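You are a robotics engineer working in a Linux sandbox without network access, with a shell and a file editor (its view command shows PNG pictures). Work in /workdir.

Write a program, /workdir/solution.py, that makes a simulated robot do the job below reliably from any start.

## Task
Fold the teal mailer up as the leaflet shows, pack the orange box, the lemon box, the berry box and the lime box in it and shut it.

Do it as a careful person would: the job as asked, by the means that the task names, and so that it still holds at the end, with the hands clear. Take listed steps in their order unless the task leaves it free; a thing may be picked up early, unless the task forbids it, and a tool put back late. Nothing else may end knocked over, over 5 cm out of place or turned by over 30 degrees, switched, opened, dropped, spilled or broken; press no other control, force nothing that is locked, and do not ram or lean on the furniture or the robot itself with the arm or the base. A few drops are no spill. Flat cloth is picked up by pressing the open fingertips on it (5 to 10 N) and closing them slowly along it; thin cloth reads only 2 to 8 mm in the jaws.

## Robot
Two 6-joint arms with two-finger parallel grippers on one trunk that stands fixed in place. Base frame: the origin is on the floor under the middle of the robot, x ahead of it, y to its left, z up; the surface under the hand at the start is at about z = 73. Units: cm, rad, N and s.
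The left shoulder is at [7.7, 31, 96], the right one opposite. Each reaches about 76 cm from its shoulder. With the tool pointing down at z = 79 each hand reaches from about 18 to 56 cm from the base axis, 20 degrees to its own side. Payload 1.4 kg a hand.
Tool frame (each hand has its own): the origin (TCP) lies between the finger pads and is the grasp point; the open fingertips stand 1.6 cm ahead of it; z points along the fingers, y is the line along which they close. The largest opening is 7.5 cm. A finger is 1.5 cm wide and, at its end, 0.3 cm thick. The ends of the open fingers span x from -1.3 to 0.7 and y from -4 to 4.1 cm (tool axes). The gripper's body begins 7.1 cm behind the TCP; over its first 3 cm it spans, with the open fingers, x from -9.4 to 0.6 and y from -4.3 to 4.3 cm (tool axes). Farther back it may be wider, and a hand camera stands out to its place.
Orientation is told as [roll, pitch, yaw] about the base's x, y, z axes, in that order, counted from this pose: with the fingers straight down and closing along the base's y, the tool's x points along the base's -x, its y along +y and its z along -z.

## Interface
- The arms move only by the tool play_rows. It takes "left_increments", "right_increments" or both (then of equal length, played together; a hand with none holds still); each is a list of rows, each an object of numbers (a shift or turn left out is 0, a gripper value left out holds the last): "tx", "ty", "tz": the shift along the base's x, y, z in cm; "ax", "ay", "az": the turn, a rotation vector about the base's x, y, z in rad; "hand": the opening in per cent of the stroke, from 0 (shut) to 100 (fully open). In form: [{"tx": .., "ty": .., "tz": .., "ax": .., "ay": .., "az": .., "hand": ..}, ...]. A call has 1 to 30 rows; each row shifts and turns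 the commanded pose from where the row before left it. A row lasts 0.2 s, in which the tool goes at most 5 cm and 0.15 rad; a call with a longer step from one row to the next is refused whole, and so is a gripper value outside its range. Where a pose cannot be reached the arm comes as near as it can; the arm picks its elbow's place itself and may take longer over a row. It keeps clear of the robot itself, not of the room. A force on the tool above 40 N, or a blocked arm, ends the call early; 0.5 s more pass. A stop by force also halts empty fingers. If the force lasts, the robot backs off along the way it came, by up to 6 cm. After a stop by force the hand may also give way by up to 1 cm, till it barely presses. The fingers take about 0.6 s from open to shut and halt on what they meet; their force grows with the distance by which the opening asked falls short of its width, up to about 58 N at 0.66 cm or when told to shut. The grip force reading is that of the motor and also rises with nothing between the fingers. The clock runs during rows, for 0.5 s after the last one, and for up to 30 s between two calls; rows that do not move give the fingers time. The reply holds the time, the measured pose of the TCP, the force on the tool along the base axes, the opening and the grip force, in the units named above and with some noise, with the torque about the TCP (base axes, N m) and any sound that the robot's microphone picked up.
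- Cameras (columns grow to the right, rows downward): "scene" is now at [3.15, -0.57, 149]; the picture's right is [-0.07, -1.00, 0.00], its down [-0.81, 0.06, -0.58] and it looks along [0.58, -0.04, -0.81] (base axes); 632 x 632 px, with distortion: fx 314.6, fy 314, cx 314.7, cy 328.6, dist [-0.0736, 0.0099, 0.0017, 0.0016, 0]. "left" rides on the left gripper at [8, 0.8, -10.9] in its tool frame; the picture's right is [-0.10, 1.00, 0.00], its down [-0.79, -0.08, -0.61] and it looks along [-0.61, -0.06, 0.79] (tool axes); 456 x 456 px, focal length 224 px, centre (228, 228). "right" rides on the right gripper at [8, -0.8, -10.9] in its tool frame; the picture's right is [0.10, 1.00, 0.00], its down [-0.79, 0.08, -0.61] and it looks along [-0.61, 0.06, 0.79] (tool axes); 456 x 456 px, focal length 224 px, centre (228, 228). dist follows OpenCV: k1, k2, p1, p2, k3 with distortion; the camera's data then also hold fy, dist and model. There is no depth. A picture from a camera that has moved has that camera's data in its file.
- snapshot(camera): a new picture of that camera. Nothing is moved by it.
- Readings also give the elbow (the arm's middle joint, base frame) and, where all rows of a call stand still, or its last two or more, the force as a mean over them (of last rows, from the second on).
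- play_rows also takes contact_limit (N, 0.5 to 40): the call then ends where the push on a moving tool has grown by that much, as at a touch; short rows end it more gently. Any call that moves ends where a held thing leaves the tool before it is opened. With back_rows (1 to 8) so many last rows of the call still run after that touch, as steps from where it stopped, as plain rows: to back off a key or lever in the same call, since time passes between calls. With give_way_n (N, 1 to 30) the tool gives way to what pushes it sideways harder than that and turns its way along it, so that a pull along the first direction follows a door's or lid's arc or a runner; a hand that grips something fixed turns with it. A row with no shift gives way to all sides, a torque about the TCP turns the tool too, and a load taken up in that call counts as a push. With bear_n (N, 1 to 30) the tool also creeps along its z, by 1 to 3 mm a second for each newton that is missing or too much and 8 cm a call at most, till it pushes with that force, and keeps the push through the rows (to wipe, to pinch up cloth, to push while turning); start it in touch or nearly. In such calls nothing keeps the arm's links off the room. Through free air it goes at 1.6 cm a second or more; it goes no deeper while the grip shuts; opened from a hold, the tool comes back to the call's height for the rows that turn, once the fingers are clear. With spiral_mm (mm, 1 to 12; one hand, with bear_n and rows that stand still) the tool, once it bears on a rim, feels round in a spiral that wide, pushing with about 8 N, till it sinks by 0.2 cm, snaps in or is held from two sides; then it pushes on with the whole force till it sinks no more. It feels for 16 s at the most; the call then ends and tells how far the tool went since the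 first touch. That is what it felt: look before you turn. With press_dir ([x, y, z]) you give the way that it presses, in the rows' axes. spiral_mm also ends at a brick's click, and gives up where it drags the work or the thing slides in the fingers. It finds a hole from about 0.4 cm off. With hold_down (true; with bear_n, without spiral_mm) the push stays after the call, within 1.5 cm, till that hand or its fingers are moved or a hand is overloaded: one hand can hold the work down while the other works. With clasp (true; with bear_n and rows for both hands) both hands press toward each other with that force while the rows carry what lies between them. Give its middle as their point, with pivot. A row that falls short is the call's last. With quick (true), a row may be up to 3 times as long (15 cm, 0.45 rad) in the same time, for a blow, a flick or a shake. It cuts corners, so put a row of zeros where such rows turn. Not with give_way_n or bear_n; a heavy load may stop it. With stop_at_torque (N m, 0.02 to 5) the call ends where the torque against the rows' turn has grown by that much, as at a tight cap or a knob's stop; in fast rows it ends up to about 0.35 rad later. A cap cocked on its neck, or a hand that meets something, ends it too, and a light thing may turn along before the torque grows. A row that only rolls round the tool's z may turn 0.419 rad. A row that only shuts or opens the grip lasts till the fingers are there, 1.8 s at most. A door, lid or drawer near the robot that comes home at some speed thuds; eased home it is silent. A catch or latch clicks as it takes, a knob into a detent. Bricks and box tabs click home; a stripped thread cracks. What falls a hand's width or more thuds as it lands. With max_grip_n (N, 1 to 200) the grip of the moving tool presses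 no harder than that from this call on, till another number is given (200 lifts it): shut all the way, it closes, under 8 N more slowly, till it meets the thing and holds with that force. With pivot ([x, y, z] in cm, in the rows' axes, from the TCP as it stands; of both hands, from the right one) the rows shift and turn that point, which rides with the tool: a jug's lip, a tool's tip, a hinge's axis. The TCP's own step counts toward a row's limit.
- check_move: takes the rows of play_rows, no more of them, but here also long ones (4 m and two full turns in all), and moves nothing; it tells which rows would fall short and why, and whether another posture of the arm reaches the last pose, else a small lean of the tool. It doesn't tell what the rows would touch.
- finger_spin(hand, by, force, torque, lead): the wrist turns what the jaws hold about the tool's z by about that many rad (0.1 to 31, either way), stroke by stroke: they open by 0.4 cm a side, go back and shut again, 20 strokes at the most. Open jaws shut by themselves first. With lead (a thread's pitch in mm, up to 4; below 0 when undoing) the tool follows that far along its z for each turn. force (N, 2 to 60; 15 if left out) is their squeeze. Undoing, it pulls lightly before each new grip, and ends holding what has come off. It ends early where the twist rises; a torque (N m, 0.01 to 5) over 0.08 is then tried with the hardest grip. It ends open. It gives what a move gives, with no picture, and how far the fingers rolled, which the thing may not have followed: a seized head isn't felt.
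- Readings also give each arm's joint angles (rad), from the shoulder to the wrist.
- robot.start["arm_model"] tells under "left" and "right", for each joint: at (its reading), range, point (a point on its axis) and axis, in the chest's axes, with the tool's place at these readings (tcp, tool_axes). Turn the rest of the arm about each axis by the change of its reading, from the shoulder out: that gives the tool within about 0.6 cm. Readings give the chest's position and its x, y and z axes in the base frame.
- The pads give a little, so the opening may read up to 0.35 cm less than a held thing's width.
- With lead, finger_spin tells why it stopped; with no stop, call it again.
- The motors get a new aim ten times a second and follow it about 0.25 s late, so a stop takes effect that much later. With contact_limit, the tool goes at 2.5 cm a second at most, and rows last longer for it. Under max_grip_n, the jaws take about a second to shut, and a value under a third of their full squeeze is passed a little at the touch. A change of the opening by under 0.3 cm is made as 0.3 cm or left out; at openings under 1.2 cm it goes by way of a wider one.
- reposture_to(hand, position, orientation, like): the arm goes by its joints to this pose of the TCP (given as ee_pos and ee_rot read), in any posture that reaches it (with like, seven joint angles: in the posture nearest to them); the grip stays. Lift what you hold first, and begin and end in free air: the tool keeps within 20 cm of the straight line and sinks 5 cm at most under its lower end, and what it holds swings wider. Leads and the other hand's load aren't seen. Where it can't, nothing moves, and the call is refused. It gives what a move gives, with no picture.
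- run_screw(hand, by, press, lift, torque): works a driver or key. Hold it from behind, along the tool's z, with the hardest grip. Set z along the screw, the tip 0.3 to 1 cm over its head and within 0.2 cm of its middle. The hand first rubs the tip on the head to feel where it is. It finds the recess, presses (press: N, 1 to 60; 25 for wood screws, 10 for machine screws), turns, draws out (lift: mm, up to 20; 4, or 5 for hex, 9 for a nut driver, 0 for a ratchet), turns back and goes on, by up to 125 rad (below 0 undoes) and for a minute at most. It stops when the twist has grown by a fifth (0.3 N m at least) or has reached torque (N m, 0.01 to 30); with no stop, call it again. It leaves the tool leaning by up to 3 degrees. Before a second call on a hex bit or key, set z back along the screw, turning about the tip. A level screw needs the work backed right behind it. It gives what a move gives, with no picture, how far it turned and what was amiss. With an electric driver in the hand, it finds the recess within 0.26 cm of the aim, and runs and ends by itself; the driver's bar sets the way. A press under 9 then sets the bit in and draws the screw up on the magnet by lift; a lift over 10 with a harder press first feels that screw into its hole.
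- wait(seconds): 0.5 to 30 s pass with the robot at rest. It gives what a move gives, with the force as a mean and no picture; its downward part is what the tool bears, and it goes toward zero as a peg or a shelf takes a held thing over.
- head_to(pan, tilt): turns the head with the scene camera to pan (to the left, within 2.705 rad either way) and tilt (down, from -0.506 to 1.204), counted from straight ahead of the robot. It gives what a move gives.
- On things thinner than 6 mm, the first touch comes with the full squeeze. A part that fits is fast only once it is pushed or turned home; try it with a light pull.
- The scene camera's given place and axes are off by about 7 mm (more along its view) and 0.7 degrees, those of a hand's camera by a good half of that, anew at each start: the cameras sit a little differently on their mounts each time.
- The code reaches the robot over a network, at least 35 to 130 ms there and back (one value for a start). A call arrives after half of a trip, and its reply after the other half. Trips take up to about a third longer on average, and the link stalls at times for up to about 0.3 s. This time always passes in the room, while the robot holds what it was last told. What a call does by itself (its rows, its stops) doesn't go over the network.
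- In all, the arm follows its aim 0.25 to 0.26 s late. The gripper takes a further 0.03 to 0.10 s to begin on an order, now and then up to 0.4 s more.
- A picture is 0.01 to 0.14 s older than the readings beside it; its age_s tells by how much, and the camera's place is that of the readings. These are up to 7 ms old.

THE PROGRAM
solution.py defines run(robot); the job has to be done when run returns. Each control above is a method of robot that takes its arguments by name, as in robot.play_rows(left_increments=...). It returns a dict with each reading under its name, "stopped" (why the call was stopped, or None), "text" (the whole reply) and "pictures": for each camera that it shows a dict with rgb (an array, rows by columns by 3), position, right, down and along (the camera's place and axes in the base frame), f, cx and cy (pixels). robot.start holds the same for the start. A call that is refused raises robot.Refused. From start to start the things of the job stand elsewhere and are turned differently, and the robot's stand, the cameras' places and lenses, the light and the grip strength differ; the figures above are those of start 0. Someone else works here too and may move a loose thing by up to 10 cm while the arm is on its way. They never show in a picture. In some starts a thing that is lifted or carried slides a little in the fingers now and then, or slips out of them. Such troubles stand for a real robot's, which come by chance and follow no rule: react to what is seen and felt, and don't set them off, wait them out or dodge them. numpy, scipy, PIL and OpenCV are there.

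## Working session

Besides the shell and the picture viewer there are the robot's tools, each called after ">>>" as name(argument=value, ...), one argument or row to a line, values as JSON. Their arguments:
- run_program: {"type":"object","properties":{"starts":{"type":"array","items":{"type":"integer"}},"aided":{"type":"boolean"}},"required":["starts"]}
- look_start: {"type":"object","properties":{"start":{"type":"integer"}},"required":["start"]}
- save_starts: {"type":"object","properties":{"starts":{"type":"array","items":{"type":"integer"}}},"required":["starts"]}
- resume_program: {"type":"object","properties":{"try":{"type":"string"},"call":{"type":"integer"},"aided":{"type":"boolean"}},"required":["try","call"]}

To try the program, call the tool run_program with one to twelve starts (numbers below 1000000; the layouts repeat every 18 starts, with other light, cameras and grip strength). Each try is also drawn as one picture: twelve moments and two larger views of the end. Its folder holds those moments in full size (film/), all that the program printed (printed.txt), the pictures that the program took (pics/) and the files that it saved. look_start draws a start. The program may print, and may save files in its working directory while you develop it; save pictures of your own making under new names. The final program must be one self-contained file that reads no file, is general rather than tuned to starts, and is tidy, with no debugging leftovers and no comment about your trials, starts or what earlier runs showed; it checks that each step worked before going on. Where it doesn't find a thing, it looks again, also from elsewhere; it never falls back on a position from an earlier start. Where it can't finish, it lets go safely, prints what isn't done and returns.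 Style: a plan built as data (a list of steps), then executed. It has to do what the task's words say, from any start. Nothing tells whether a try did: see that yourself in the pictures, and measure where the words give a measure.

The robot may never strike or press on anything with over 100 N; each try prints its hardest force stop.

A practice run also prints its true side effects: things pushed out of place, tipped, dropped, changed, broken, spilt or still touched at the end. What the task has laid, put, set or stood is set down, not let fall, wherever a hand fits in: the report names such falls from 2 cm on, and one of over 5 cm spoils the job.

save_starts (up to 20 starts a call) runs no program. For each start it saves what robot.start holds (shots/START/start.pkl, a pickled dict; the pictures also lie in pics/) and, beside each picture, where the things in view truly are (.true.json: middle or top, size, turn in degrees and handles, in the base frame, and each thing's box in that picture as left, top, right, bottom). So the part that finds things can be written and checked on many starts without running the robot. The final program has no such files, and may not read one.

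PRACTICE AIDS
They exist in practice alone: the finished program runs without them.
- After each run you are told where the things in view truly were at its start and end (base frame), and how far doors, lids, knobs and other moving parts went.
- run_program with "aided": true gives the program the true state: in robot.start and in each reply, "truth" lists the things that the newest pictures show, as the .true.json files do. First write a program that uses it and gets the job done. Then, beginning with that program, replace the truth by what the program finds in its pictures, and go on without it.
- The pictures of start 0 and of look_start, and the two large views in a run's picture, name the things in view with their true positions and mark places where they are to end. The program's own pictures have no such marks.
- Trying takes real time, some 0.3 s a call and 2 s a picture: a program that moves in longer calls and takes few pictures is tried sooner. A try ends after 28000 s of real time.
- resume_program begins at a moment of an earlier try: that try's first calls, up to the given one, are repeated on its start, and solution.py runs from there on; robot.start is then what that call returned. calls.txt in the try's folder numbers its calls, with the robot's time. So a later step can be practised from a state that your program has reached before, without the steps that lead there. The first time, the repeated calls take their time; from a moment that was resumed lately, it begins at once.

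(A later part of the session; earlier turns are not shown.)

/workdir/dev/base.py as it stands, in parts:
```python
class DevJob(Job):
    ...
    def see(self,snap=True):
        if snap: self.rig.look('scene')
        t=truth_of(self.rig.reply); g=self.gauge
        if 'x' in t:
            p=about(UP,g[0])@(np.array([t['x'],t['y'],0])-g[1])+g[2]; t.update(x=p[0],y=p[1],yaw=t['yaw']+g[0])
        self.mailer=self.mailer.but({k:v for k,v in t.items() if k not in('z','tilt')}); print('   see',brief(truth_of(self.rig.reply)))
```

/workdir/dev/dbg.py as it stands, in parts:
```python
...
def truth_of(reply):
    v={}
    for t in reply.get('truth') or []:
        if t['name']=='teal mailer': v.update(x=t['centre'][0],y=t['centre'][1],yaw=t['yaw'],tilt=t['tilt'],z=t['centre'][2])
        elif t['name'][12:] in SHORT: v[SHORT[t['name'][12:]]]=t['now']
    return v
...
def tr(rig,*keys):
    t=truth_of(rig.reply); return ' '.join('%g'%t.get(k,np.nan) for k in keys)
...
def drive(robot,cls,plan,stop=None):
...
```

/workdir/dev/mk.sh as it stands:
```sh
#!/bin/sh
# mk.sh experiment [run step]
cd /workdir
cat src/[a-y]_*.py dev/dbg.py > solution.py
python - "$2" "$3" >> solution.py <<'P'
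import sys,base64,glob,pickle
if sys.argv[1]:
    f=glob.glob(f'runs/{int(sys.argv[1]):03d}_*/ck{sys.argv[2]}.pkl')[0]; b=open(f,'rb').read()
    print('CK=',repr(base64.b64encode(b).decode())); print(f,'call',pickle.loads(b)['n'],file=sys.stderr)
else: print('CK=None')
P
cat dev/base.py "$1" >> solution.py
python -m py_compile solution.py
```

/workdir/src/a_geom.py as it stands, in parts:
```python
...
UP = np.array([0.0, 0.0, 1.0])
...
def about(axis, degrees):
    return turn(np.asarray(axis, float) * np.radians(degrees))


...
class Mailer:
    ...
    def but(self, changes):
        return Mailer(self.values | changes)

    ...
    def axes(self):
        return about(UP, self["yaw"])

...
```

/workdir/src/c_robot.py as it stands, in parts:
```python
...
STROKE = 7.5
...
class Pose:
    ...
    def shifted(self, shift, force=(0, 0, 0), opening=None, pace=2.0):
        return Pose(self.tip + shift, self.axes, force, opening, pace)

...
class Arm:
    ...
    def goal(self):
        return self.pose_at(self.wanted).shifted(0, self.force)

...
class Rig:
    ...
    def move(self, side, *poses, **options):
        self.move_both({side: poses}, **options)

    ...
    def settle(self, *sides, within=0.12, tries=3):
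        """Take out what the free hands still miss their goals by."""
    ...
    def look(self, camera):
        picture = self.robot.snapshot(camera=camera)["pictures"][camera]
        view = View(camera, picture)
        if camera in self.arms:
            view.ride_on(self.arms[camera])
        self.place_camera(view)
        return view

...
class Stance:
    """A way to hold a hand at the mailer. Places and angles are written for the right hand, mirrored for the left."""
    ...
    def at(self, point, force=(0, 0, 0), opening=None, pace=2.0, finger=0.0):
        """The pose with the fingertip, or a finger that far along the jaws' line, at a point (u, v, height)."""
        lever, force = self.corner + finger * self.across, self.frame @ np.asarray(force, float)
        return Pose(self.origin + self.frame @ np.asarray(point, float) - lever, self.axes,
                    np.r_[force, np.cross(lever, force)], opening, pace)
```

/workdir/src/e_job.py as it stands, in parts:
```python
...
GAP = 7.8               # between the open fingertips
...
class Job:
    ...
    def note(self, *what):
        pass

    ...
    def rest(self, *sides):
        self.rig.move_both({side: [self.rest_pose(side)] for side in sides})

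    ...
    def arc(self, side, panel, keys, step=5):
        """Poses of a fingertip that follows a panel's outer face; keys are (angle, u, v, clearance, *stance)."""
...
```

```bash
cd /workdir && cat src/b_vision.py src/d_cal.py; ls runs dev; ls runs/017_start5 runs/017_start5/pics | head -40
```

```text
# ---------------------------------------------------------------- pictures

class View:
    """A picture, with its camera's place and the colour measures that the searches use."""

    def __init__(self, camera, picture):
        self.camera, self.joints, self.rgb = camera, None, picture["rgb"]
        self.position = np.array(picture["position"], float)
        axes = np.array([picture["right"], picture["down"], picture["along"]], float).T
        self.axes = Rotation.from_matrix(axes).as_matrix()
        self.told = (self.position, self.axes)
        self.focal = np.array([picture["f"], picture.get("fy", picture["f"])], float)
        self.centre = np.array([picture["cx"], picture["cy"]], float)
        self.dist = np.array(picture.get("dist", np.zeros(5)), float)
        self.smooth = cv2.GaussianBlur(self.rgb.astype(np.float32), (0, 0), 0.7)
        red, green, blue = np.moveaxis(self.smooth + 4, 2, 0)
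        self.cyan = np.minimum(np.log(green / red), np.log(blue / red))
        self.yellow = np.minimum(np.log(green / blue), np.log(red / blue))
        self.contrast = blue - red

    def ride_on(self, arm):
        """Keep the camera's place in the tool's frame, with the angles that the joints had."""
        tcp, tool = arm.chain.pose(arm.joints)
        self.told = ((self.position - tcp) @ tool, tool.T @ self.axes)
        self.joints = arm.joints - BACKLASH * arm.lead / FRICTION

    def project(self, points):
        local = (np.asarray(points, float) - self.position) @ self.axes
        depth = np.maximum(local[..., 2], 1e-3)
        x, y = np.clip(local[..., 0] / depth, -1.5, 1.5), np.clip(local[..., 1] / depth, -1.5, 1.5)
        k1, k2, p1, p2, k3 = self.dist
        r2 = x * x + y * y
        gain = 1 + r2 * (k1 + r2 * (k2 + r2 * k3))
        bent = np.stack([x * gain + 2 * p1 * x * y + p2 * (r2 + 2 * x * x),
                         y * gain + p1 * (r2 + 2 * y * y) + 2 * p2 * x * y], -1)
        return bent * self.focal + self.centre

    def sample(self, image, pixels, outside=0.0):
        return map_coordinates(image, [pixels[..., 1], pixels[..., 0]], order=1, cval=outside)

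    def from_above(self, image, xs, ys, z):
        """The image as it would look on the level plane z, rows along xs and columns along ys."""
        grid = np.stack(np.broadcast_arrays(xs[:, None], ys[None, :], z), -1)
        pixels = self.project(grid).astype(np.float32)
        return cv2.remap(image, pixels[..., 0], pixels[..., 1], cv2.INTER_LINEAR)


TEAL, WOOD = 0.33, 0.28         # least cyan of the mailer, least yellow of the table


def find_blank(view):
    """The flat blank's rough place in a scene picture, and the share of it that shows as teal."""
    cell, reach = 0.5, 26
    xs, ys = np.arange(-10, 95, cell), np.arange(-60, 60, cell)
    teal = view.from_above((view.cyan > TEAL).astype(np.float32), xs, ys, TABLE_Z)
    wood = view.from_above((view.yellow > WOOD).astype(np.float32), xs, ys, TABLE_Z)
    size = int(2 * reach / cell) + 1
    best = (-np.inf, None)
    for yaw in range(-180, 180, 4):
        shape = np.zeros((size, size), np.uint8)
        for outline in Mailer({"x": reach, "y": reach, "yaw": yaw}).outlines().values():
            cv2.fillPoly(shape, [np.round(outline[:, 1::-1] / cell).astype(np.int32)], 1)
        rim = cv2.dilate(shape, np.ones((9, 9))) - shape
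        score = (cv2.matchTemplate(teal - wood, shape.astype(np.float32), cv2.TM_CCORR)
                 - cv2.matchTemplate(teal, rim.astype(np.float32), cv2.TM_CCORR)) / shape.sum()
        i, j = np.unravel_index(score.argmax(), score.shape)
        if score[i, j] > best[0]:
            best = (score[i, j], Mailer({"x": xs[i] + reach, "y": ys[j] + reach, "yaw": float(yaw)}))
    return best[1], best[0]


def _edge_points(spacing=0.45):
    """For each panel, points along its outline and the outward direction there."""
    result = {}
    for name, (_, _, _, outline) in PANELS.items():
        points, outward = [], []
        for a, b in zip(outline, np.roll(outline, -1, 0)):
            length = np.linalg.norm(b - a)
            if length > 0.9:
                for t in np.linspace(0.35 / length, 1 - 0.35 / length, int(length / spacing)):
                    points.append(a + t * (b - a))
                    outward.append(np.cross(b - a, UP) / length)
        result[name] = (np.array(points), np.array(outward))
    return result


EDGES = _edge_points()


class Edges:
    """Points of the mailer's outline, each matched to a place in one picture."""

    def __init__(self, view, mailer, reach):
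        self.view = view
        frames = mailer.frames()
        cover = np.zeros(view.cyan.shape, np.uint8)
        for outline in mailer.outlines().values():
            if ((outline - view.position) @ view.axes[:, 2]).min() > 1:
                cv2.fillPoly(cover, [np.round(view.project(outline) * 16).astype(np.int32)], 1, shift=4)
        self.matches = {}
        steps = np.arange(-reach - 2.5, reach + 2.6, 0.5)
        for name, (flat, outward) in EDGES.items():
            rot, shift = frames[name]
            points = flat @ rot.T + shift
            pixels = view.project(points)
            along = view.project(points + 0.05 * np.cross(UP, outward) @ rot.T) - pixels
            normal = unit(along[:, ::-1] * [1, -1] + 1e-9)
            normal *= np.sign(((view.project(points + 0.05 * outward @ rot.T) - pixels) * normal).sum(1))[:, None]
            face = np.sign(((view.project(points + 0.05 * rot[:, 2]) - pixels) * normal).sum(1))
            flat = flat + face[:, None] * UP * CARD / 2
            pixels = view.project(flat @ rot.T + shift)
            free = sum(view.sample(cover, pixels + k * normal, 1) for k in (2.5, 4.0)) == 0
            line = pixels[:, None] + steps[:, None] * normal[:, None]
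            cyan, yellow, contrast = (view.sample(image, line) for image in (view.cyan, view.yellow, view.contrast))
            drop = contrast[:, 4:-6] - contrast[:, 6:-4]
            peak = (drop >= contrast[:, 3:-7] - contrast[:, 5:-5]) & (drop > contrast[:, 5:-5] - contrast[:, 7:-3])
            found = peak & (cyan[:, :-10] > TEAL) & (yellow[:, 10:] > WOOD) & (drop > 0.2 * (contrast[:, :-10] - contrast[:, 10:]))
            pick = np.where(found, np.abs(steps[5:-5]), np.inf).argmin(1)
            keep = free & found.any(1) & ((points - view.position) @ view.axes[:, 2] > 3)
            if keep.any():
                window = np.take_along_axis(contrast, pick[:, None] + np.arange(1, 10), 1)
                weight = np.maximum(-np.diff(window, axis=1), 0) ** 2 + 1e-9
                offset = steps[pick + 5] + weight @ np.arange(-1.75, 1.8, 0.5) / weight.sum(1)
                self.matches[name] = (flat[keep], (pixels + offset[:, None] * normal)[keep], normal[keep])

    def misses(self, frames):
        """Distances (px) of the matched places from the outline."""
        if not self.matches:
            return np.zeros(0)
        points = np.vstack([flat @ frames[name][0].T + frames[name][1] for name, (flat, _, _) in self.matches.items()])
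        pixels, normals = (np.vstack([match[k] for match in self.matches.values()]) for k in (1, 2))
        return ((self.view.project(points) - pixels) * normals).sum(1)


def soften(misses, scale):
    """Residuals whose squares sum to a Cauchy loss."""
    return np.sign(misses) * np.sqrt(np.log1p((misses / scale) ** 2))


def fit_outline(views, unpack, spreads, reaches, extra=lambda x: []):
    """Fit parameters (about zero, with these spreads) to the mailer's outline in the pictures.

    unpack(x) places the views' cameras and returns the mailer. Gives x and each view's misses.
    """
    x = np.zeros(len(spreads))
    for reach in reaches:
        mailer = unpack(x)
        edges = [Edges(view, mailer, reach) for view in views]
        scale = max(0.6, reach / 5)

        def residuals(x):
            frames = unpack(x).frames()
            return np.concatenate([0.6 * soften(e.misses(frames), scale) for e in edges] + [x / spreads, extra(x)])

        x = least_squares(residuals, x, x_scale=spreads, max_nfev=6).x
    frames = unpack(x).frames()
    return x, [e.misses(frames) for e in edges]


FINGERTIPS = np.array([[0.5, -4.03, 1.6], [0.5, 4.03, 1.6]])      # open, tool frame


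def fingertip_misses(views):
    """Where the open fingertips show in one hand's pictures, as a function of its camera's mount error."""
    view = copy.copy(views[0])
    bright = np.max([other.smooth.max(2) for other in views], 0)
    position, axes = view.position, view.axes = view.told
    found = []
    for tip in FINGERTIPS:
        column, row = view.project(tip).astype(int)
        patch = cv2.resize(bright[row - 20:row + 40, column - 30:column + 30], None, fx=4, fy=4)
        dark = np.percentile(patch, 3)
        mask = patch < dark + 0.4 * (np.percentile(patch[:120], 50) - dark)
        _, labels, stats, _ = cv2.connectedComponentsWithStats(mask.astype(np.uint8))
        rows, columns = np.nonzero(labels == 1 + stats[1:, cv2.CC_STAT_AREA].argmax())
        top = np.array([columns[rows < rows.min() + 8].mean(), rows.min()])
        found.append((top + 0.5) / 4 - 0.5 + [column - 30, row - 20])

    def misses(mount):
        view.position, view.axes = position + mount[:3], turn(mount[3:]) @ axes
        return (view.project(FINGERTIPS) - found).ravel()

    return misses


def calibrate(rig, views, mailer):
    """Fit the blank's place and the arms' and cameras' errors to pictures of the flat blank."""
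    arms = list(rig.arms.values())
    tips = [fingertip_misses([view for view in views if view.camera == arm.side]) for arm in arms]
    per_arm = np.r_[[0.02] * 6, 0.8, 0.5, 0.4, 0.012, 0.012, [0.3] * 3, [0.006] * 3]
    spreads = np.r_[3.0, 3.0, 5.0, [0.6] * 3, [0.01] * 3, per_arm, per_arm]

    def unpack(x):
        rig.scene_error = x[3:9]
        for arm, errors in zip(arms, x[9:].reshape(2, -1)):
            arm.true, arm.mount = arm.chain.adjusted(errors[:6], errors[6:9], errors[9:11]), errors[11:]
        for view in views:
            rig.place_camera(view)
        return mailer.but({"x": mailer["x"] + x[0], "y": mailer["y"] + x[1], "yaw": mailer["yaw"] + x[2]})

    def fingertips(_):
        return np.concatenate([4 * soften(misses(arm.mount), 1.5) for arm, misses in zip(arms, tips)])

    x, misses = fit_outline(views, unpack, spreads, [24, 14, 8, 4, 2.5, 2], fingertips)
    return unpack(x), misses
dev:
an2.py
base.py
cal0.py
dbg.py
dims.py
e1.py
e2.py
e3.py
e4.py
e5.py
e6.py
e7.py
fit0.py
job.py
lib0.py
mk.sh
off.py
t_find.py
util.py
x1.py

runs:
002_start0
003_start9
004_start0
005_start0
006_start0
007_start0
008_start0
009_start0
010_start0
011_start0
012_start0
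013_start5
014_start21
014_start5
015_start5
016_start5
017_start5
018_start5
019_start5
020_start5
021_start5
022_start5
runs/017_start5:
calls.txt
ck1.pkl
ck2.pkl
film
film.png
pics
printed.txt
solution.py

runs/017_start5/pics:
028_scene.json
028_scene.png
035_scene.json
035_scene.png
042_scene.json
042_scene.png
```

View /workdir/start0/pics/000_scene.png

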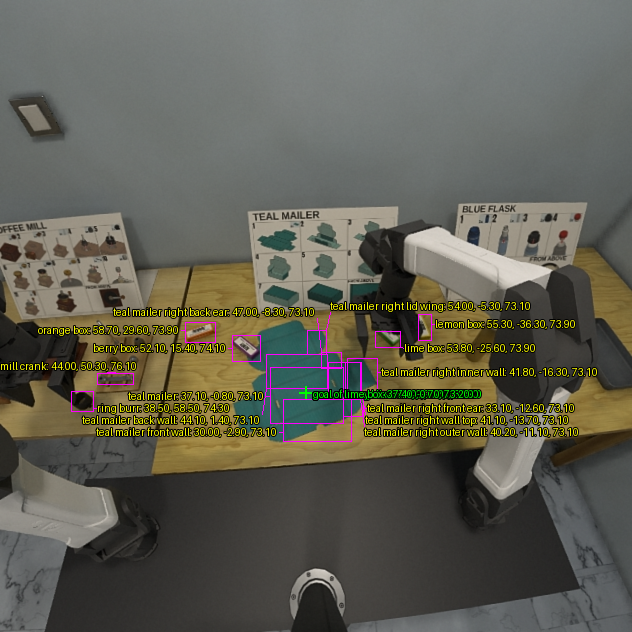

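```bash
cd /workdir && cat > dev/x1.py <<'E'
def wedge(self):
    rig,m=self.rig,self.mailer
    st=Stance(m,'right',-90,0,55,180)
    rig.move('right',st.at([15.5,7.3,6],opening=0,pace=None),st.at([14.5,7.3,1.0]))
    rig.settle('right'); self.note('above')
    rig.move('right',st.at([14.5,7.3,0.2],-2*UP,pace=.4)); self.note('down')
    for u in (12,10,7.8):
        rig.move('right',st.at([u,7.3,0.2],[-1,0,-2],pace=.6)); self.note('in %g'%u)
    keys=[(0,7.8,7.3,.5,-90,0,55,180),(30,7.2,8.5,.5,-90,0,55,180),(60,6.5,9,.5,-90,-5,52,180),(90,6.5,9,.5,-90,-5,50,180),(125,6.5,9,.5,-90,0,40,180)]
    for a,b in zip(keys,keys[1:]):
        rig.move('right',*self.arc('right','back',[a,b])); self.note('arc %d'%b[0])
    rig.look('scene')
    rig.move('right',*self.arc('right','back',[keys[4],keys[3],keys[2]])); self.note('back')
    g=rig.arms['right'].goal
    rig.move('right',g.shifted(m.axes@[7,0,1]),g.shifted(m.axes@[10,0,8])); self.note('out')
DevJob.wedge=wedge
PLAN=[()]*2+[('pinch','right','front',(3,-4.89),-90,5.0,36),('see',),('pinch','right','right back ear',(8.05,6.8),0,4.45,25),('rest','right'),('see',),
 ('hold','left',(6,-2.5),(0,38,30,90)),('wedge',),('withdraw','left'),('rest','right'),('see',)]
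def run(robot): drive(robot,DevJob,PLAN)
E
sh dev/mk.sh dev/x1.py 17 2
```

```text
runs/017_start5/ck2.pkl call 33
```

>>> resume_program(
  try="017_start5",
  call=33,
  aided=true,
)

```text
start 5: the program ran to its end; ended at 153 s after 41 calls; force stops 0; side effects: none; picture: runs/023_start5/film.png
truly, at the start (base frame, cm): teal mailer middle [37.2, 0.6, 73.1], turned -57.0 degrees; orange box middle [46.4, 32.7, 73.9], turned 145.0 degrees; teal mailer inside top [37.6, 0.8, 73.2], turned -57.0 degrees; lemon box middle [54.5, -17.8, 73.9], turned -93.0 degrees; berry box middle [61.9, 18.7, 73.9], turned -51.0 degrees; lime box middle [52.3, -29.8, 73.9], turned 125.0 degrees; teal mailer left outer wall middle [31.4, 9.7, 73.1], turned to -0.0 degrees (shut 90.0, open 0.0); teal mailer left wall top middle [29.9, 12.0, 73.1], turned to -0.0 degrees (shut 90.0, open 0.0); teal mailer left inner wall middle [28.5, 14.3, 73.1], turned to -0.0 degrees (shut 90.0, open 0.0); teal mailer left back ear middle [37.9, 13.1, 73.1], turned to 0.0 degrees (shut 90.0, open 0.0); teal mailer left front ear middle [25.7, 5.3, 73.1], turned to -0.0 degrees (shut 90.0, open 0.0); teal mailer back wall middle [43.5, 4.6, 73.1], turned to -0.0 degrees (shut 90.0, open 0.0); teal mailer front wall middle [31.0, -3.3, 73.1], turned to 0.0 degrees (shut 90.0, open 0.0); teal mailer left lid wing middle [44.7, 16.4, 73.1], turned to 0.0 degrees (shut 90.0, open 0.0); flask cup middle [47.5, -60.0, 89.6], turned -90.0 degrees; teal mailer lid middle [49.6, 8.5, 73.1], turned to -0.0 degrees (shut 90.0, open 0.0)
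truly, at the end (base frame, cm): teal mailer middle [38.0, 1.1, 73.1], turned -84.0 degrees; orange box middle [46.4, 32.7, 73.9], turned 145.0 degrees; teal mailer inside top [38.4, 1.1, 73.2], turned -84.0 degrees; lemon box middle [54.5, -17.9, 73.9], turned -92.0 degrees; berry box middle [61.9, 18.7, 73.9], turned -51.0 degrees; lime box middle [52.3, -29.8, 73.9], turned 125.0 degrees; teal mailer left inner wall middle [36.4, 17.2, 73.2], turned to -0.0 degrees (shut 90.0, open 0.0); teal mailer left wall top middle [36.6, 14.5, 73.2], turned to 0.3 degrees (shut 90.0, open 0.0); teal mailer left front ear middle [29.8, 10.4, 73.1], turned to 0.7 degrees (shut 90.0, open 0.0); teal mailer right front ear middle [31.9, -9.7, 73.1], turned to 0.2 degrees (shut 90.0, open 0.0); teal mailer right inner wall middle [39.7, -15.0, 73.2], turned to -0.0 degrees (shut 90.0, open 0.0); teal mailer left outer wall middle [36.9, 11.8, 73.1], turned to 0.6 degrees (shut 90.0, open 0.0); teal mailer right wall top middle [39.4, -12.4, 73.1], turned to 0.5 degrees (shut 90.0, open 0.0); teal mailer right outer wall middle [39.2, -9.6, 73.1], turned to 0.2 degrees (shut 90.0, open 0.0); teal mailer left back ear middle [44.2, 11.9, 73.1], turned to 0.3 degrees (shut 90.0, open 0.0); teal mailer right back ear middle [46.2, -7.4, 74.8], turned to 53.5 degrees (shut 90.0, open 0.0)
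truly, parts that move: teal mailer left outer wall turns from 90 (shut) to 0 (open) degrees: -0 at the start, -0 to 0.6 on the way, 0.6 at the end; teal mailer left wall top turns from 90 (shut) to 0 (open) degrees: -0 at the start, -0 to 0.3 on the way, 0.3 at the end; teal mailer left inner wall turns from 90 (shut) to 0 (open) degrees: -0 at the start, -0 to -0 on the way, -0 at the end; teal mailer left back ear turns from 90 (shut) to 0 (open) degrees: 0 at the start, 0 to 0.3 on the way, 0.3 at the end; teal mailer left front ear turns from 90 (shut) to 0 (open) degrees: -0 at the start, -0 to 0.7 on the way, 0.7 at the end; teal mailer back wall turns from 90 (shut) to 0 (open) degrees: -0 at the start, -0 to 3.8 on the way, 0.1 at the end; teal mailer front wall turns from 90 (shut) to 0 (open) degrees: 0 at the start, 0 to 0.4 on the way, 0.1 at the end; teal mailer left lid wing turns from 90 (shut) to 0 (open) degrees: 0 at the start, 0 to 0.1 on the way, 0.1 at the end
[2 call 33 t70] pinch right front (3, -4.89) -90 5.0 36
   squeezed 7.10  R(3.2 -6.8 0.1|0.6 -0.4 -0.4 o6.6 g8 F3 -4 19) 0.3
   rolled 33 for 48 gap 6.58  R(3.1 -5.5 1.6|0.5 -0.1 -0.5 o5.1 g0 F1 -2 14) 0.1
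[3 call 42 t90] see
   see x=37.5 yaw=-87 z=73.1
[4 call 43 t90] pinch right right back ear (8.05, 6.8) 0 4.45 25
   squeezed 7.10  R(9.2 6.6 -0.1|0.2 -0.7 -0.4 o6.7 g10 F3 -2 17) 0.1
   rolled 33 for 48 gap 6.52  R(8.6 6.5 1.6|0.6 -0.8 -0.5 o5.0 g0 F2 -1 14) 13.2
[5 call 52 t112] rest right
[6 call 53 t115] see
   see x=37.5 yaw=-87 z=73.1 rbe=13.2
[7 call 54 t115] hold left (6, -2.5) (0, 38, 30, 90)
[8 call 55 t120] wedge
   above  L(-5.5 -2.8 -0.0|0.0 -0.1 -0.5 o0.0 g36 F-2 -2 15) R(14.5 7.3 0.9|0.0 -0.0 -0.1 o0.0 g39 F0 0 -1) x=37.6 yaw=-87 z=73.1 rbe=13.2
   down  L(-5.5 -2.8 -0.0|0.0 -0.1 -0.5 o0.0 g36 F-2 -2 14) R(14.6 7.6 0.0|0.1 0.3 -0.2 o0.0 g38 F0 -3 2) x=37.6 yaw=-87 z=73.1 rbe=13.2
   in 12  L(-5.5 -2.8 -0.0|0.0 -0.1 -0.5 o0.0 g36 F-2 -2 15) R(12.0 7.5 0.1|0.0 0.2 -0.1 o0.0 g38 F-1 4 -1) x=37.6 yaw=-87 z=73.1 rbe=13.2
   in 10  L(-5.5 -2.8 -0.0|0.0 -0.1 -0.5 o0.0 g36 F-2 -1 16) R(10.4 7.6 -0.0|0.4 0.3 -0.2 o0.0 g38 F1 2 -0) x=37.6 yaw=-87 z=73.1 rbe=27.5
   in 7.8  L(-5.5 -2.8 -0.0|0.0 -0.1 -0.5 o0.0 g36 F-2 -1 15) R(8.4 7.6 0.0|0.6 0.3 -0.2 o0.0 g38 F2 2 1) x=37.6 yaw=-87 z=73.1 rbe=50.1
   arc 30  L(-5.6 -2.6 -0.0|-0.0 0.0 -0.4 o0.0 g36 F-2 -2 15) R(8.0 8.5 0.6|0.8 0.2 -0.9 o0.0 g38 F1 -2 -2) x=37.9 y=1 yaw=-85 z=73.2 rbe=50.1 back=3.8
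   arc 60  L(-5.6 -2.6 -0.0|-0.1 0.1 -0.4 o0.0 g35 F-1 -2 14) R(6.7 7.5 3.7|0.1 0.4 0.3 o0.0 g38 F0 -1 -0) x=38 y=1.1 yaw=-84 z=73.1 rbe=102.7
   arc 90  L(-5.6 -2.6 -0.0|-0.1 0.1 -0.4 o0.0 g36 F-2 -1 14) R(6.4 5.3 4.4|-0.1 0.1 0.2 o0.0 g39 F1 4 -2) x=38 y=1.1 yaw=-84 z=73.1 rbe=53.9
   arc 125  L(-5.6 -2.6 -0.0|-0.1 0.1 -0.4 o0.0 g36 F-3 -3 14) R(6.4 3.1 4.0|-0.1 0.2 0.2 o0.0 g39 F1 2 -1) x=38 y=1.1 yaw=-84 z=73.1 rbe=53.5
   back  L(-5.7 -2.7 -0.1|-0.1 0.0 -0.5 o0.0 g36 F-2 -1 14) R(6.6 7.4 3.8|0.1 0.3 0.4 o0.0 g38 F-0 -5 2) x=38 y=1.1 yaw=-84 z=73.1 rbe=53.5
   out  L(-5.6 -2.6 -0.0|-0.0 0.1 -0.5 o0.0 g36 F-3 -1 14) R(16.7 7.3 11.7|0.2 0.2 0.3 o0.0 g39 F-1 -3 0) x=38 y=1.1 yaw=-84 z=73.1 rbe=53.5
[9 call 70 t145] withdraw left
[10 call 72 t150] rest right
[11 call 73 t153] see
   see x=38 y=1.1 yaw=-84 z=73.1 rbe=53.5
[12 call 74] end
```

```bash
cd /workdir && grep -n "def pinch" -A42 runs/022_start5/solution.py | head -70; cat runs/021_start5/printed.txt | cut -c1-220 | head -30
```

```text
701:    def pinch(self, side, panel, crease, way, length, pitch, target, most=40, clear=0.5, press=22, grip=14, step=3):
702-        """Raise a panel with one hand: a finger stands on the card, the other carries the panel's edge round it.
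703-
704-        crease is the point (u, v) of the crease to work at, way the direction (degrees) from there to the edge.
705-        """
706-        rig, arm, first = self.rig, self.rig.arms[side], max(self.mailer[panel], 0.0)
707-        out, yaw = about(UP, way)[:, 0], 0 if way else -90
708-        behind = min(GAP - clear - length * np.cos(np.radians(first)), 4.3)
709-        anchor, sign = np.r_[crease, 0.1] - behind * out, np.sign(out.sum())
710-
711-        def edge(angle):
712-            return np.array([behind + length * np.cos(np.radians(angle)), length * np.sin(np.radians(angle))])
713-
714-        def pose(roll, gap, force, short=None, lift=0.0, pace=2.0):
715-            stance = Stance(self.mailer, side, yaw, pitch, roll, way)
716-            return stance.at(anchor + lift * UP, -force * UP, None if short is None else gap - GAP + STROKE - short,
717-                             pace, -sign * gap / 2)
718-
719-        def level(gap, force, short=None, lift=0.0, pace=2.0):
720-            return Stance(self.mailer, side, yaw, pitch, -1.0, way).at(
721-                anchor + lift * UP + gap / 2 * out, -force * UP, None if short is None else gap - GAP + STROKE - short, pace)
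722-
723-        gap, height = edge(first)
724-        wide = min(GAP, gap + 1.2)
725-        rig.move(side, level(wide, 0, 0, height + 5, None), level(wide, 0, lift=0.7))
726-        rig.settle(side)
727-        rig.move(side, level(wide, 2, pace=0.3), level(wide, 6), level(gap, 6, 0))
728-        self.note("down", panel)
729-        rig.move(side, level(gap, press))
730-        self.note("pressed", panel)
731-        rig.move(side, level(gap, press, np.interp(first, [40, 60], [1.2, 0.0])), *[level(gap, press)] * 3, max_grip_n=grip)
732-        self.note("squeezed %.2f" % gap, panel)
733-        path = []
734-        for angle in np.linspace(first, target, int((target - first) / step) + 2)[1:]:
735-            along, up = edge(angle)
736-            roll = min(0.69 * (angle - first), most)
737-            gap = along * np.cos(np.radians(roll)) + up * np.sin(np.radians(roll))
738-            if angle - 90 > roll:
739-                gap = behind * np.sin(np.radians(angle)) / np.sin(np.radians(angle - roll))
740-            path.append(pose(roll, gap, press, np.interp(angle - roll, [40, 60], [1.2, 0.0])))
741-            if len(path) % 6 == 0 or angle == target:
742-                rig.move(side, *path)
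743-                self.note("rolled %.0f for %.0f gap %.2f" % (roll, angle, gap), panel)
[12 call 85 t168] pinch right front (3, -4.89) -90 5.0 36 168 40 0.5 9
   down  R(2.8 -4.3 0.2|0.3 -0.3 -0.2 o6.5 g0 F2 -4 9) 60.1
   pressed  R(2.9 -4.3 0.2|0.3 -0.3 -0.2 o6.5 g0 F1 -2 12) 60
   squeezed 6.78  R(2.9 -4.3 0.2|0.3 -0.3 -0.2 o6.5 g0 F2 -2 12) 60
   rolled 5 for 75 gap 5.97  R(2.9 -4.0 0.5|0.4 -0.4 -0.2 o5.8 g0 F2 -4 13) 73.1
   rolled 8 for 90 gap 4.96  R(2.9 -3.4 0.6|0.3 -0.4 -0.2 o4.6 g0 F1 -3 11) 89.6
   rolled 8 for 105 gap 4.18  R(2.8 -3.3 0.5|0.3 -0.7 -0.2 o3.9 g0 F1 0 13) 96.7
   rolled -0 for 120 gap 4.32  R(2.8 -3.4 0.2|0.2 -0.6 -0.2 o4.0 g0 F1 1 11) 88.3
solution.py:736: RuntimeWarning: invalid value encountered in arcsin
  roll = min(np.degrees(np.arctan2(up, along) - np.arcsin(height / np.hypot(along, up))), most)
numpy/linalg/_linalg.py:2431: RuntimeWarning: invalid value encountered in det
  r = _umath_linalg.det(a, signature=signature)
Traceback (most recent call last):
  File "solution.py", line 849, in run
    def run(robot): drive(robot,DevJob,PLAN)
                    ~~~~~^^^^^^^^^^^^^^^^^^^
  File "solution.py", line 807, in drive
    try: getattr(job,step[0])(*step[1:])
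         ~~~~~~~~~~~~~~~~~~~~^^^^^^^^^^^
  File "solution.py", line 742, in pinch
    rig.move(side, *path)
    ~~~~~~~~^^^^^^^^^^^^^
  File "solution.py", line 516, in move
    self.move_both({side: poses}, **options)
    ~~~~~~~~~~~~~~^^^^^^^^^^^^^^^^^^^^^^^^^^
  File "solution.py", line 522, in move_both
```

```bash
cd /workdir && for r in 018 019 020; do echo == $r; grep -A7 "pinch" runs/${r}_start5/printed.txt | cut -c1-150 | head -24; done
```

```text
== 018
[2 call 33 t70] pinch right back (9.5, 4.89) 90 4.75 18 46 40 0.9
   squeezed 6.90  R(9.2 6.2 -0.1|0.2 0.0 -0.4 o6.7 g14) 0.7
   rolled 8 for 12 gap 6.87  R(9.2 6.2 0.5|0.2 0.1 -0.3 o6.6 g10) 11.2
   rolled 16 for 23 gap 6.78  R(9.2 5.5 0.6|0.3 -0.5 -0.5 o6.0 g0) 0.3
   rolled 24 for 34 gap 6.63  R(9.3 5.0 0.8|0.3 -0.7 -0.8 o5.6 g0) 0.2
   rolled 32 for 46 gap 6.43  R(9.1 4.7 1.2|0.2 -0.6 -0.8 o5.5 g0) 0.2
   let go  R(8.9 6.7 8.7|-0.1 0.0 0.4 o7.5 g0) 0.2
[3 call 45 t93] rest right
--
[5 call 47 t95] pinch right front (3, -4.89) -90 5.0 36 46
   squeezed 7.30  R(3.5 -7.1 -0.3|0.9 -0.9 -0.8 o6.7 g14) 0.3
   rolled 8 for 12 gap 7.27  R(3.5 -7.1 0.2|0.9 -0.9 -0.7 o6.7 g12) 12.4
   rolled 16 for 23 gap 7.17  R(3.3 -6.6 1.0|0.8 -0.6 -0.4 o6.6 g12) 24
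   rolled 24 for 35 gap 7.02  R(3.2 -6.3 1.4|0.7 -0.6 -0.4 o6.2 g9) 34.8
   rolled 32 for 46 gap 6.80  R(3.3 -6.1 1.7|0.7 -0.7 -0.5 o5.9 g4) 44.3
   let go  R(2.5 -6.4 8.7|-0.0 0.1 0.2 o7.5 g0) 17
[6 call 58 t118] see False
--
[7 call 58 t118] pinch right front (3, -4.89) -90 5.0 36 75
   squeezed 7.30  R(3.5 -6.7 -0.4|0.9 -0.6 -0.8 o7.0 g14) 16.9
   rolled 8 for 29 gap 7.16  R(3.5 -6.6 0.2|0.9 -0.7 -0.6 o6.8 g11) 30.5
   rolled 15 for 40 gap 6.96  R(3.3 -6.1 1.0|0.8 -0.5 -0.3 o6.5 g8) 43.4
   rolled 23 for 52 gap 6.69  R(3.2 -5.9 1.3|0.7 -0.6 -0.4 o5.9 g8) 53.8
   rolled 30 for 63 gap 6.36  R(3.2 -5.8 1.6|0.7 -0.8 -0.4 o5.5 g2) 62.4
== 019
[12 call 85 t168] pinch right front (3, -4.89) -90 5.0 36 168
TROUBLE a move was cut short: stopped in row 1 (right hand): the force on the tool passed its limit at 40 N (the readings are from after the stop); th
== 020
[12 call 85 t168] pinch right front (3, -4.89) -90 5.0 36 168 40 0.5 15
   down  R(3.0 -4.6 0.2|0.4 -0.6 -0.2 o6.5 g0 F3 -3 8) 60
   pressed  R(3.2 -4.6 0.1|0.6 -0.6 -0.3 o6.5 g0 F2 -5 20) 60
   squeezed 6.78  R(3.2 -4.1 0.1|0.6 -0.1 -0.4 o5.2 g0 F2 -2 18) 70.7
TROUBLE a move was cut short: stopped in row 4 (right hand): the force on the tool passed its limit at 40 N (the readings are from after the stop); th
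```

```bash
cd /workdir && cat > dev/x1.py <<'E'
def pin(self, side, panel, crease, way, length, pitch, press, share, grip, target=14):
    self.see(False) if 0 else None
    rig, first = self.rig, max(self.mailer[panel], 0.0); arm=rig.arms[side]
    out, yaw = about(UP, way)[:, 0], 0 if way else -90
    behind = GAP - 0.8 - length * np.cos(np.radians(first))
    anchor, sign = np.r_[crease, 0.1] - behind * out, np.sign(out.sum())
    def pose(roll, gap, force, share=0.0, opening=None, lift=0.0, pace=2.0):
        along = np.cos(np.radians(roll))*out+np.sin(np.radians(roll))*UP
        return Stance(self.mailer, side, yaw, pitch, roll, way).at(anchor + lift*UP + share*gap*along, -force*UP, opening, pace, -sign*gap*(0.5-share))
    rig.move(side, pose(-1.2,GAP, 0,0, STROKE, 3, None), pose(-1.2,GAP, 0, lift=0.7))
    rig.settle(side)
    gap = GAP - 0.8
    rig.move(side, pose(-1.2,GAP,2,.5,pace=0.3), pose(-1.2,GAP,press/2,share), pose(-1.2,GAP,press,share))
    rig.move(side, *[pose(-1.2,gap,press,share,gap-1.6)]*7, max_grip_n=grip)
    s='%s p%d P%d s%.2f g%d: o%.2f g%.0f'%(panel[:7],pitch,press,share,grip,arm.opening,rig.reply[side+'_gripper_force'])
    path = []
    for angle in np.arange(first + 2, target + 1, 2.0):
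        roll = length/(length+behind) * (angle - first)-1.2
        gap = behind * np.cos(np.radians(roll)) + length * np.cos(np.radians(angle - roll))
        path.append(pose(roll, gap, press, 0, gap - 1.6))
    rig.move(side, *path)
    print(s,'-> o%.2f g%.0f'%(arm.opening,rig.reply[side+'_gripper_force']),tr(rig,panel))
    rig.move(side, pose(roll, GAP, 4,0, STROKE), pose(roll, GAP, 3,0), pose(roll, GAP, 0, lift=0.5),pose(roll, GAP, 0, lift=3), max_grip_n=200)
    t=truth_of(rig.reply); g=self.gauge
    if 'x' in t:
        p=about(UP,g[0])@(np.array([t['x'],t['y'],0])-g[1])+g[2]; self.mailer=self.mailer.but(dict(x=p[0],y=p[1],yaw=t['yaw']+g[0]))
def grid(self):
    G=((12,.25,6),(16,.25,8),(22,.3,14),(22,.15,8),(14,.5,12),(9,.3,5))
    for side,panel,crease,way,length,pitches in (('right','front',(3,-4.89),-90,5.0,(0,25)),('right','right wing',(7.46,15.8),0,4.12,(25,)),('left','left inner',(13.76,0),0,4.82,(0,))):
        for pitch in pitches:
            for g in G: self.pin(side,panel,crease if 'inner' not in panel else (13.76,3.3),way,length,pitch,*g)
        self.rig.move(side,self.rig.arms[side].goal.shifted(6*UP)); self.rest(side)
DevJob.pin=pin; DevJob.grid=grid
PLAN=[()]*2+[('grid',),('see',)]
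def run(robot): drive(robot,DevJob,PLAN)
E
sh dev/mk.sh dev/x1.py 17 2
```

```text
runs/017_start5/ck2.pkl call 33
```

>>> resume_program(
  try="017_start5",
  call=33,
  aided=true,
)

```text
start 5: the program ran to its end; ended at 109 s after 26 calls; force stops 1, the hardest at 40 N; side effects: sampler is still touched; picture: runs/024_start5/film.png
truly, at the start (base frame, cm): teal mailer middle [37.2, 0.6, 73.1], turned -57.0 degrees; orange box middle [46.4, 32.7, 73.9], turned 145.0 degrees; teal mailer inside top [37.6, 0.8, 73.2], turned -57.0 degrees; lemon box middle [54.5, -17.8, 73.9], turned -93.0 degrees; berry box middle [61.9, 18.7, 73.9], turned -51.0 degrees; lime box middle [52.3, -29.8, 73.9], turned 125.0 degrees; teal mailer left outer wall middle [31.4, 9.7, 73.1], turned to -0.0 degrees (shut 90.0, open 0.0); teal mailer left wall top middle [29.9, 12.0, 73.1], turned to -0.0 degrees (shut 90.0, open 0.0); teal mailer left inner wall middle [28.5, 14.3, 73.1], turned to -0.0 degrees (shut 90.0, open 0.0); teal mailer left back ear middle [37.9, 13.1, 73.1], turned to 0.0 degrees (shut 90.0, open 0.0); teal mailer left front ear middle [25.7, 5.3, 73.1], turned to -0.0 degrees (shut 90.0, open 0.0); teal mailer back wall middle [43.5, 4.6, 73.1], turned to -0.0 degrees (shut 90.0, open 0.0); teal mailer front wall middle [31.0, -3.3, 73.1], turned to 0.0 degrees (shut 90.0, open 0.0); teal mailer left lid wing middle [44.7, 16.4, 73.1], turned to 0.0 degrees (shut 90.0, open 0.0); flask cup middle [47.5, -60.0, 89.6], turned -90.0 degrees; teal mailer lid middle [49.6, 8.5, 73.1], turned to -0.0 degrees (shut 90.0, open 0.0)
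truly, at the end (base frame, cm): teal mailer middle [37.5, 0.5, 73.1], turned -87.0 degrees; orange box middle [46.4, 32.7, 73.9], turned 145.0 degrees; lemon box middle [54.5, -17.9, 73.9], turned -92.0 degrees; berry box middle [61.9, 18.7, 73.9], turned -51.0 degrees; teal mailer front wall middle [30.1, 0.2, 73.1], turned to 0.8 degrees (shut 90.0, open 0.0); teal mailer right front ear middle [30.7, -9.9, 73.1], turned to 0.4 degrees (shut 90.0, open 0.0); teal mailer right outer wall middle [38.0, -10.3, 73.1], turned to 0.4 degrees (shut 90.0, open 0.0); teal mailer left front ear middle [29.8, 10.3, 73.1], turned to 0.0 degrees (shut 90.0, open 0.0); teal mailer right inner wall middle [38.2, -15.6, 73.2], turned to -0.0 degrees (shut 90.0, open 0.0); teal mailer back wall middle [44.9, 0.9, 73.1], turned to -0.0 degrees (shut 90.0, open 0.0); teal mailer left outer wall middle [37.0, 11.3, 73.1], turned to 0.0 degrees (shut 90.0, open 0.0); teal mailer left wall top middle [36.8, 14.0, 73.1], turned to 0.3 degrees (shut 90.0, open 0.0); teal mailer left back ear middle [44.2, 11.0, 73.1], turned to 0.0 degrees (shut 90.0, open 0.0); teal mailer left inner wall middle [36.7, 16.7, 73.1], turned to -0.0 degrees (shut 90.0, open 0.0); teal mailer lid middle [52.2, 1.2, 73.1], turned to 0.0 degrees (shut 90.0, open 0.0); teal mailer right lid wing middle [52.7, -8.0, 73.1], turned to 0.2 degrees (shut 90.0, open 0.0)
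truly, parts that move: teal mailer left outer wall turns from 90 (shut) to 0 (open) degrees: -0 at the start, -0 to -0 on the way, 0 at the end; teal mailer left wall top turns from 90 (shut) to 0 (open) degrees: -0 at the start, -0 to 0.3 on the way, 0.3 at the end; teal mailer left inner wall turns from 90 (shut) to 0 (open) degrees: -0 at the start, -0 to -0 on the way, -0 at the end; teal mailer left back ear turns from 90 (shut) to 0 (open) degrees: 0 at the start, 0 to 0 on the way, 0 at the end; teal mailer left front ear turns from 90 (shut) to 0 (open) degrees: -0 at the start, -0 to 0.1 on the way, 0 at the end; teal mailer back wall turns from 90 (shut) to 0 (open) degrees: -0 at the start, -0 to 0.1 on the way, -0 at the end; teal mailer front wall turns from 90 (shut) to 0 (open) degrees: 0 at the start, 0 to 15.3 on the way, 0.8 at the end; teal mailer left lid wing turns from 90 (shut) to 0 (open) degrees: 0 at the start, 0 to 0 on the way, 0 at the end
[2 call 33 t70] grid
front p0 P12 s0.25 g6: o6.90 g6 -> o6.84 g4 15.3
front p0 P16 s0.25 g8: o7.14 g10 -> o7.06 g5 14.6
front p0 P22 s0.30 g14: o7.06 g13 -> o7.00 g10 14.9
TROUBLE a move was cut short: stopped in row 2 (right hand): the force on the tool passed its limit at 40 N (the readings are from after the stop); the commanded pose is now the measured one stopped in row 2 (right hand): the force on the tool passed its limit at 40 N (the readings are from after the stop); the commanded pose is now the measured one
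```

```bash
cd /workdir && tail -n 8 runs/024_start5/calls.txt | cut -c1-420
```

```text
52 100.2 s play_rows
53 102.2 s play_rows
54 103.6 s play_rows
55 104.3 s play_rows
56 105.1 s play_rows
57 105.9 s play_rows
58 107.9 s play_rows
59 108.7 s play_rows
```

```bash
cd /workdir && sed -i 's/G=((12,.25,6).*/G=((12,.25,6),(12,.15,5),(14,.5,12),(9,.3,5),(9,.2,3.5),(7,.3,3))/' dev/x1.py && sh dev/mk.sh dev/x1.py 17 2
```

```text
runs/017_start5/ck2.pkl call 33
```

>>> resume_program(
  try="017_start5",
  call=33,
  aided=true,
)

```text
start 5: the program ran to its end; ended at 345 s after 187 calls; force stops 0; side effects: none; picture: runs/025_start5/film.png
truly, at the start (base frame, cm): teal mailer middle [37.2, 0.6, 73.1], turned -57.0 degrees; orange box middle [46.4, 32.7, 73.9], turned 145.0 degrees; teal mailer inside top [37.6, 0.8, 73.2], turned -57.0 degrees; lemon box middle [54.5, -17.8, 73.9], turned -93.0 degrees; berry box middle [61.9, 18.7, 73.9], turned -51.0 degrees; lime box middle [52.3, -29.8, 73.9], turned 125.0 degrees; teal mailer left outer wall middle [31.4, 9.7, 73.1], turned to -0.0 degrees (shut 90.0, open 0.0); teal mailer left wall top middle [29.9, 12.0, 73.1], turned to -0.0 degrees (shut 90.0, open 0.0); teal mailer left inner wall middle [28.5, 14.3, 73.1], turned to -0.0 degrees (shut 90.0, open 0.0); teal mailer left back ear middle [37.9, 13.1, 73.1], turned to 0.0 degrees (shut 90.0, open 0.0); teal mailer left front ear middle [25.7, 5.3, 73.1], turned to -0.0 degrees (shut 90.0, open 0.0); teal mailer back wall middle [43.5, 4.6, 73.1], turned to -0.0 degrees (shut 90.0, open 0.0); teal mailer front wall middle [31.0, -3.3, 73.1], turned to 0.0 degrees (shut 90.0, open 0.0); teal mailer left lid wing middle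 [44.7, 16.4, 73.1], turned to 0.0 degrees (shut 90.0, open 0.0); flask cup middle [47.5, -60.0, 89.6], turned -90.0 degrees; teal mailer lid middle [49.6, 8.5, 73.1], turned to -0.0 degrees (shut 90.0, open 0.0)
truly, at the end (base frame, cm): teal mailer middle [37.0, 0.5, 73.1], turned -88.0 degrees; orange box middle [46.4, 32.7, 73.9], turned 145.0 degrees; teal mailer inside top [37.4, 0.6, 73.2], turned -88.0 degrees; lemon box middle [54.5, -17.9, 73.9], turned -92.0 degrees; berry box middle [61.9, 18.7, 73.9], turned -51.0 degrees; lime box middle [52.3, -29.8, 73.9], turned 125.0 degrees; teal mailer left inner wall middle [36.3, 16.7, 73.1], turned to 0.2 degrees (shut 90.0, open 0.0); teal mailer right inner wall middle [37.6, -15.6, 73.1], turned to -0.0 degrees (shut 90.0, open 0.0); teal mailer right front ear middle [30.1, -9.9, 73.1], turned to 0.3 degrees (shut 90.0, open 0.0); teal mailer left front ear middle [29.3, 10.4, 73.1], turned to 0.1 degrees (shut 90.0, open 0.0); teal mailer left wall top middle [36.4, 14.1, 73.1], turned to 0.5 degrees (shut 90.0, open 0.0); teal mailer right wall top middle [37.5, -13.0, 73.1], turned to 0.4 degrees (shut 90.0, open 0.0); teal mailer left outer wall middle [36.5, 11.3, 73.1], turned to -0.0 degrees (shut 90.0, open 0.0); teal mailer right outer wall middle [37.4, -10.2, 73.1], turned to -0.0 degrees (shut 90.0, open 0.0); teal mailer left back ear middle [43.8, 11.0, 73.1], turned to 0.4 degrees (shut 90.0, open 0.0); teal mailer right back ear middle [44.6, -9.3, 73.1], turned to 0.4 degrees (shut 90.0, open 0.0)
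truly, parts that move: teal mailer left outer wall turns from 90 (shut) to 0 (open) degrees: -0 at the start, -0.2 to 0.1 on the way, -0 at the end; teal mailer left wall top turns from 90 (shut) to 0 (open) degrees: -0 at the start, -0 to 7.6 on the way, 0.5 at the end; teal mailer left inner wall turns from 90 (shut) to 0 (open) degrees: -0 at the start, -0 to 7.8 on the way, 0.2 at the end; teal mailer left back ear turns from 90 (shut) to 0 (open) degrees: 0 at the start, 0 to 0.4 on the way, 0.4 at the end; teal mailer left front ear turns from 90 (shut) to 0 (open) degrees: -0 at the start, -0 to 0.2 on the way, 0.1 at the end; teal mailer back wall turns from 90 (shut) to 0 (open) degrees: -0 at the start, -0.3 to 0.1 on the way, 0 at the end; teal mailer front wall turns from 90 (shut) to 0 (open) degrees: 0 at the start, 0 to 14.7 on the way, 0.2 at the end; teal mailer left lid wing turns from 90 (shut) to 0 (open) degrees: 0 at the start, 0 to 0.5 on the way, 0.4 at the end
[2 call 33 t70] grid
front p0 P12 s0.25 g6: o6.61 g7 -> o6.56 g4 14.5
front p0 P12 s0.15 g5: o7.22 g5 -> o5.50 g0 0.1
front p0 P14 s0.50 g12: o6.85 g13 -> o6.78 g9 14.2
front p0 P9 s0.30 g5: o6.73 g4 -> o5.36 g0 0.1
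front p0 P9 s0.20 g3: o6.95 g2 -> o5.48 g0 0.1
front p0 P7 s0.30 g3: o6.62 g4 -> o5.33 g0 0.2
front p25 P12 s0.25 g6: o6.46 g9 -> o6.38 g6 13.6
front p25 P12 s0.15 g5: o6.61 g9 -> o6.55 g6 14.7
front p25 P14 s0.50 g12: o6.52 g11 -> o6.47 g9 13.7
front p25 P9 s0.30 g5: o6.64 g3 -> o5.26 g0 0.6
front p25 P9 s0.20 g3: o6.58 g2 -> o5.33 g0 1.2
front p25 P7 s0.30 g3: o6.72 g5 -> o5.38 g0 0.1
right w p25 P12 s0.25 g6: o6.05 g9 -> o5.99 g6 13.6
right w p25 P12 s0.15 g5: o6.58 g3 -> o5.93 g6 12.5
right w p25 P14 s0.50 g12: o6.70 g9 -> o6.49 g8 13.7
right w p25 P9 s0.30 g5: o6.62 g5 -> o5.23 g0 0.2
right w p25 P9 s0.20 g3: o6.73 g4 -> o5.38 g0 0.1
right w p25 P7 s0.30 g3: o6.59 g2 -> o5.22 g0 0.2
left in p0 P12 s0.25 g6: o6.97 g4 -> o6.64 g5 7.1
left in p0 P12 s0.15 g5: o6.79 g8 -> o6.73 g5 7.6
left in p0 P14 s0.50 g12: o6.90 g8 -> o6.19 g10 7.8
left in p0 P9 s0.30 g5: o7.04 g5 -> o6.66 g4 7.5
left in p0 P9 s0.20 g3: o6.70 g5 -> o6.65 g2 6.8
left in p0 P7 s0.30 g3: o6.95 g4 -> o6.89 g2 6.8
[3 call 219 t345] see
   see x=37 yaw=-88 z=73.1
[4 call 220] end
```

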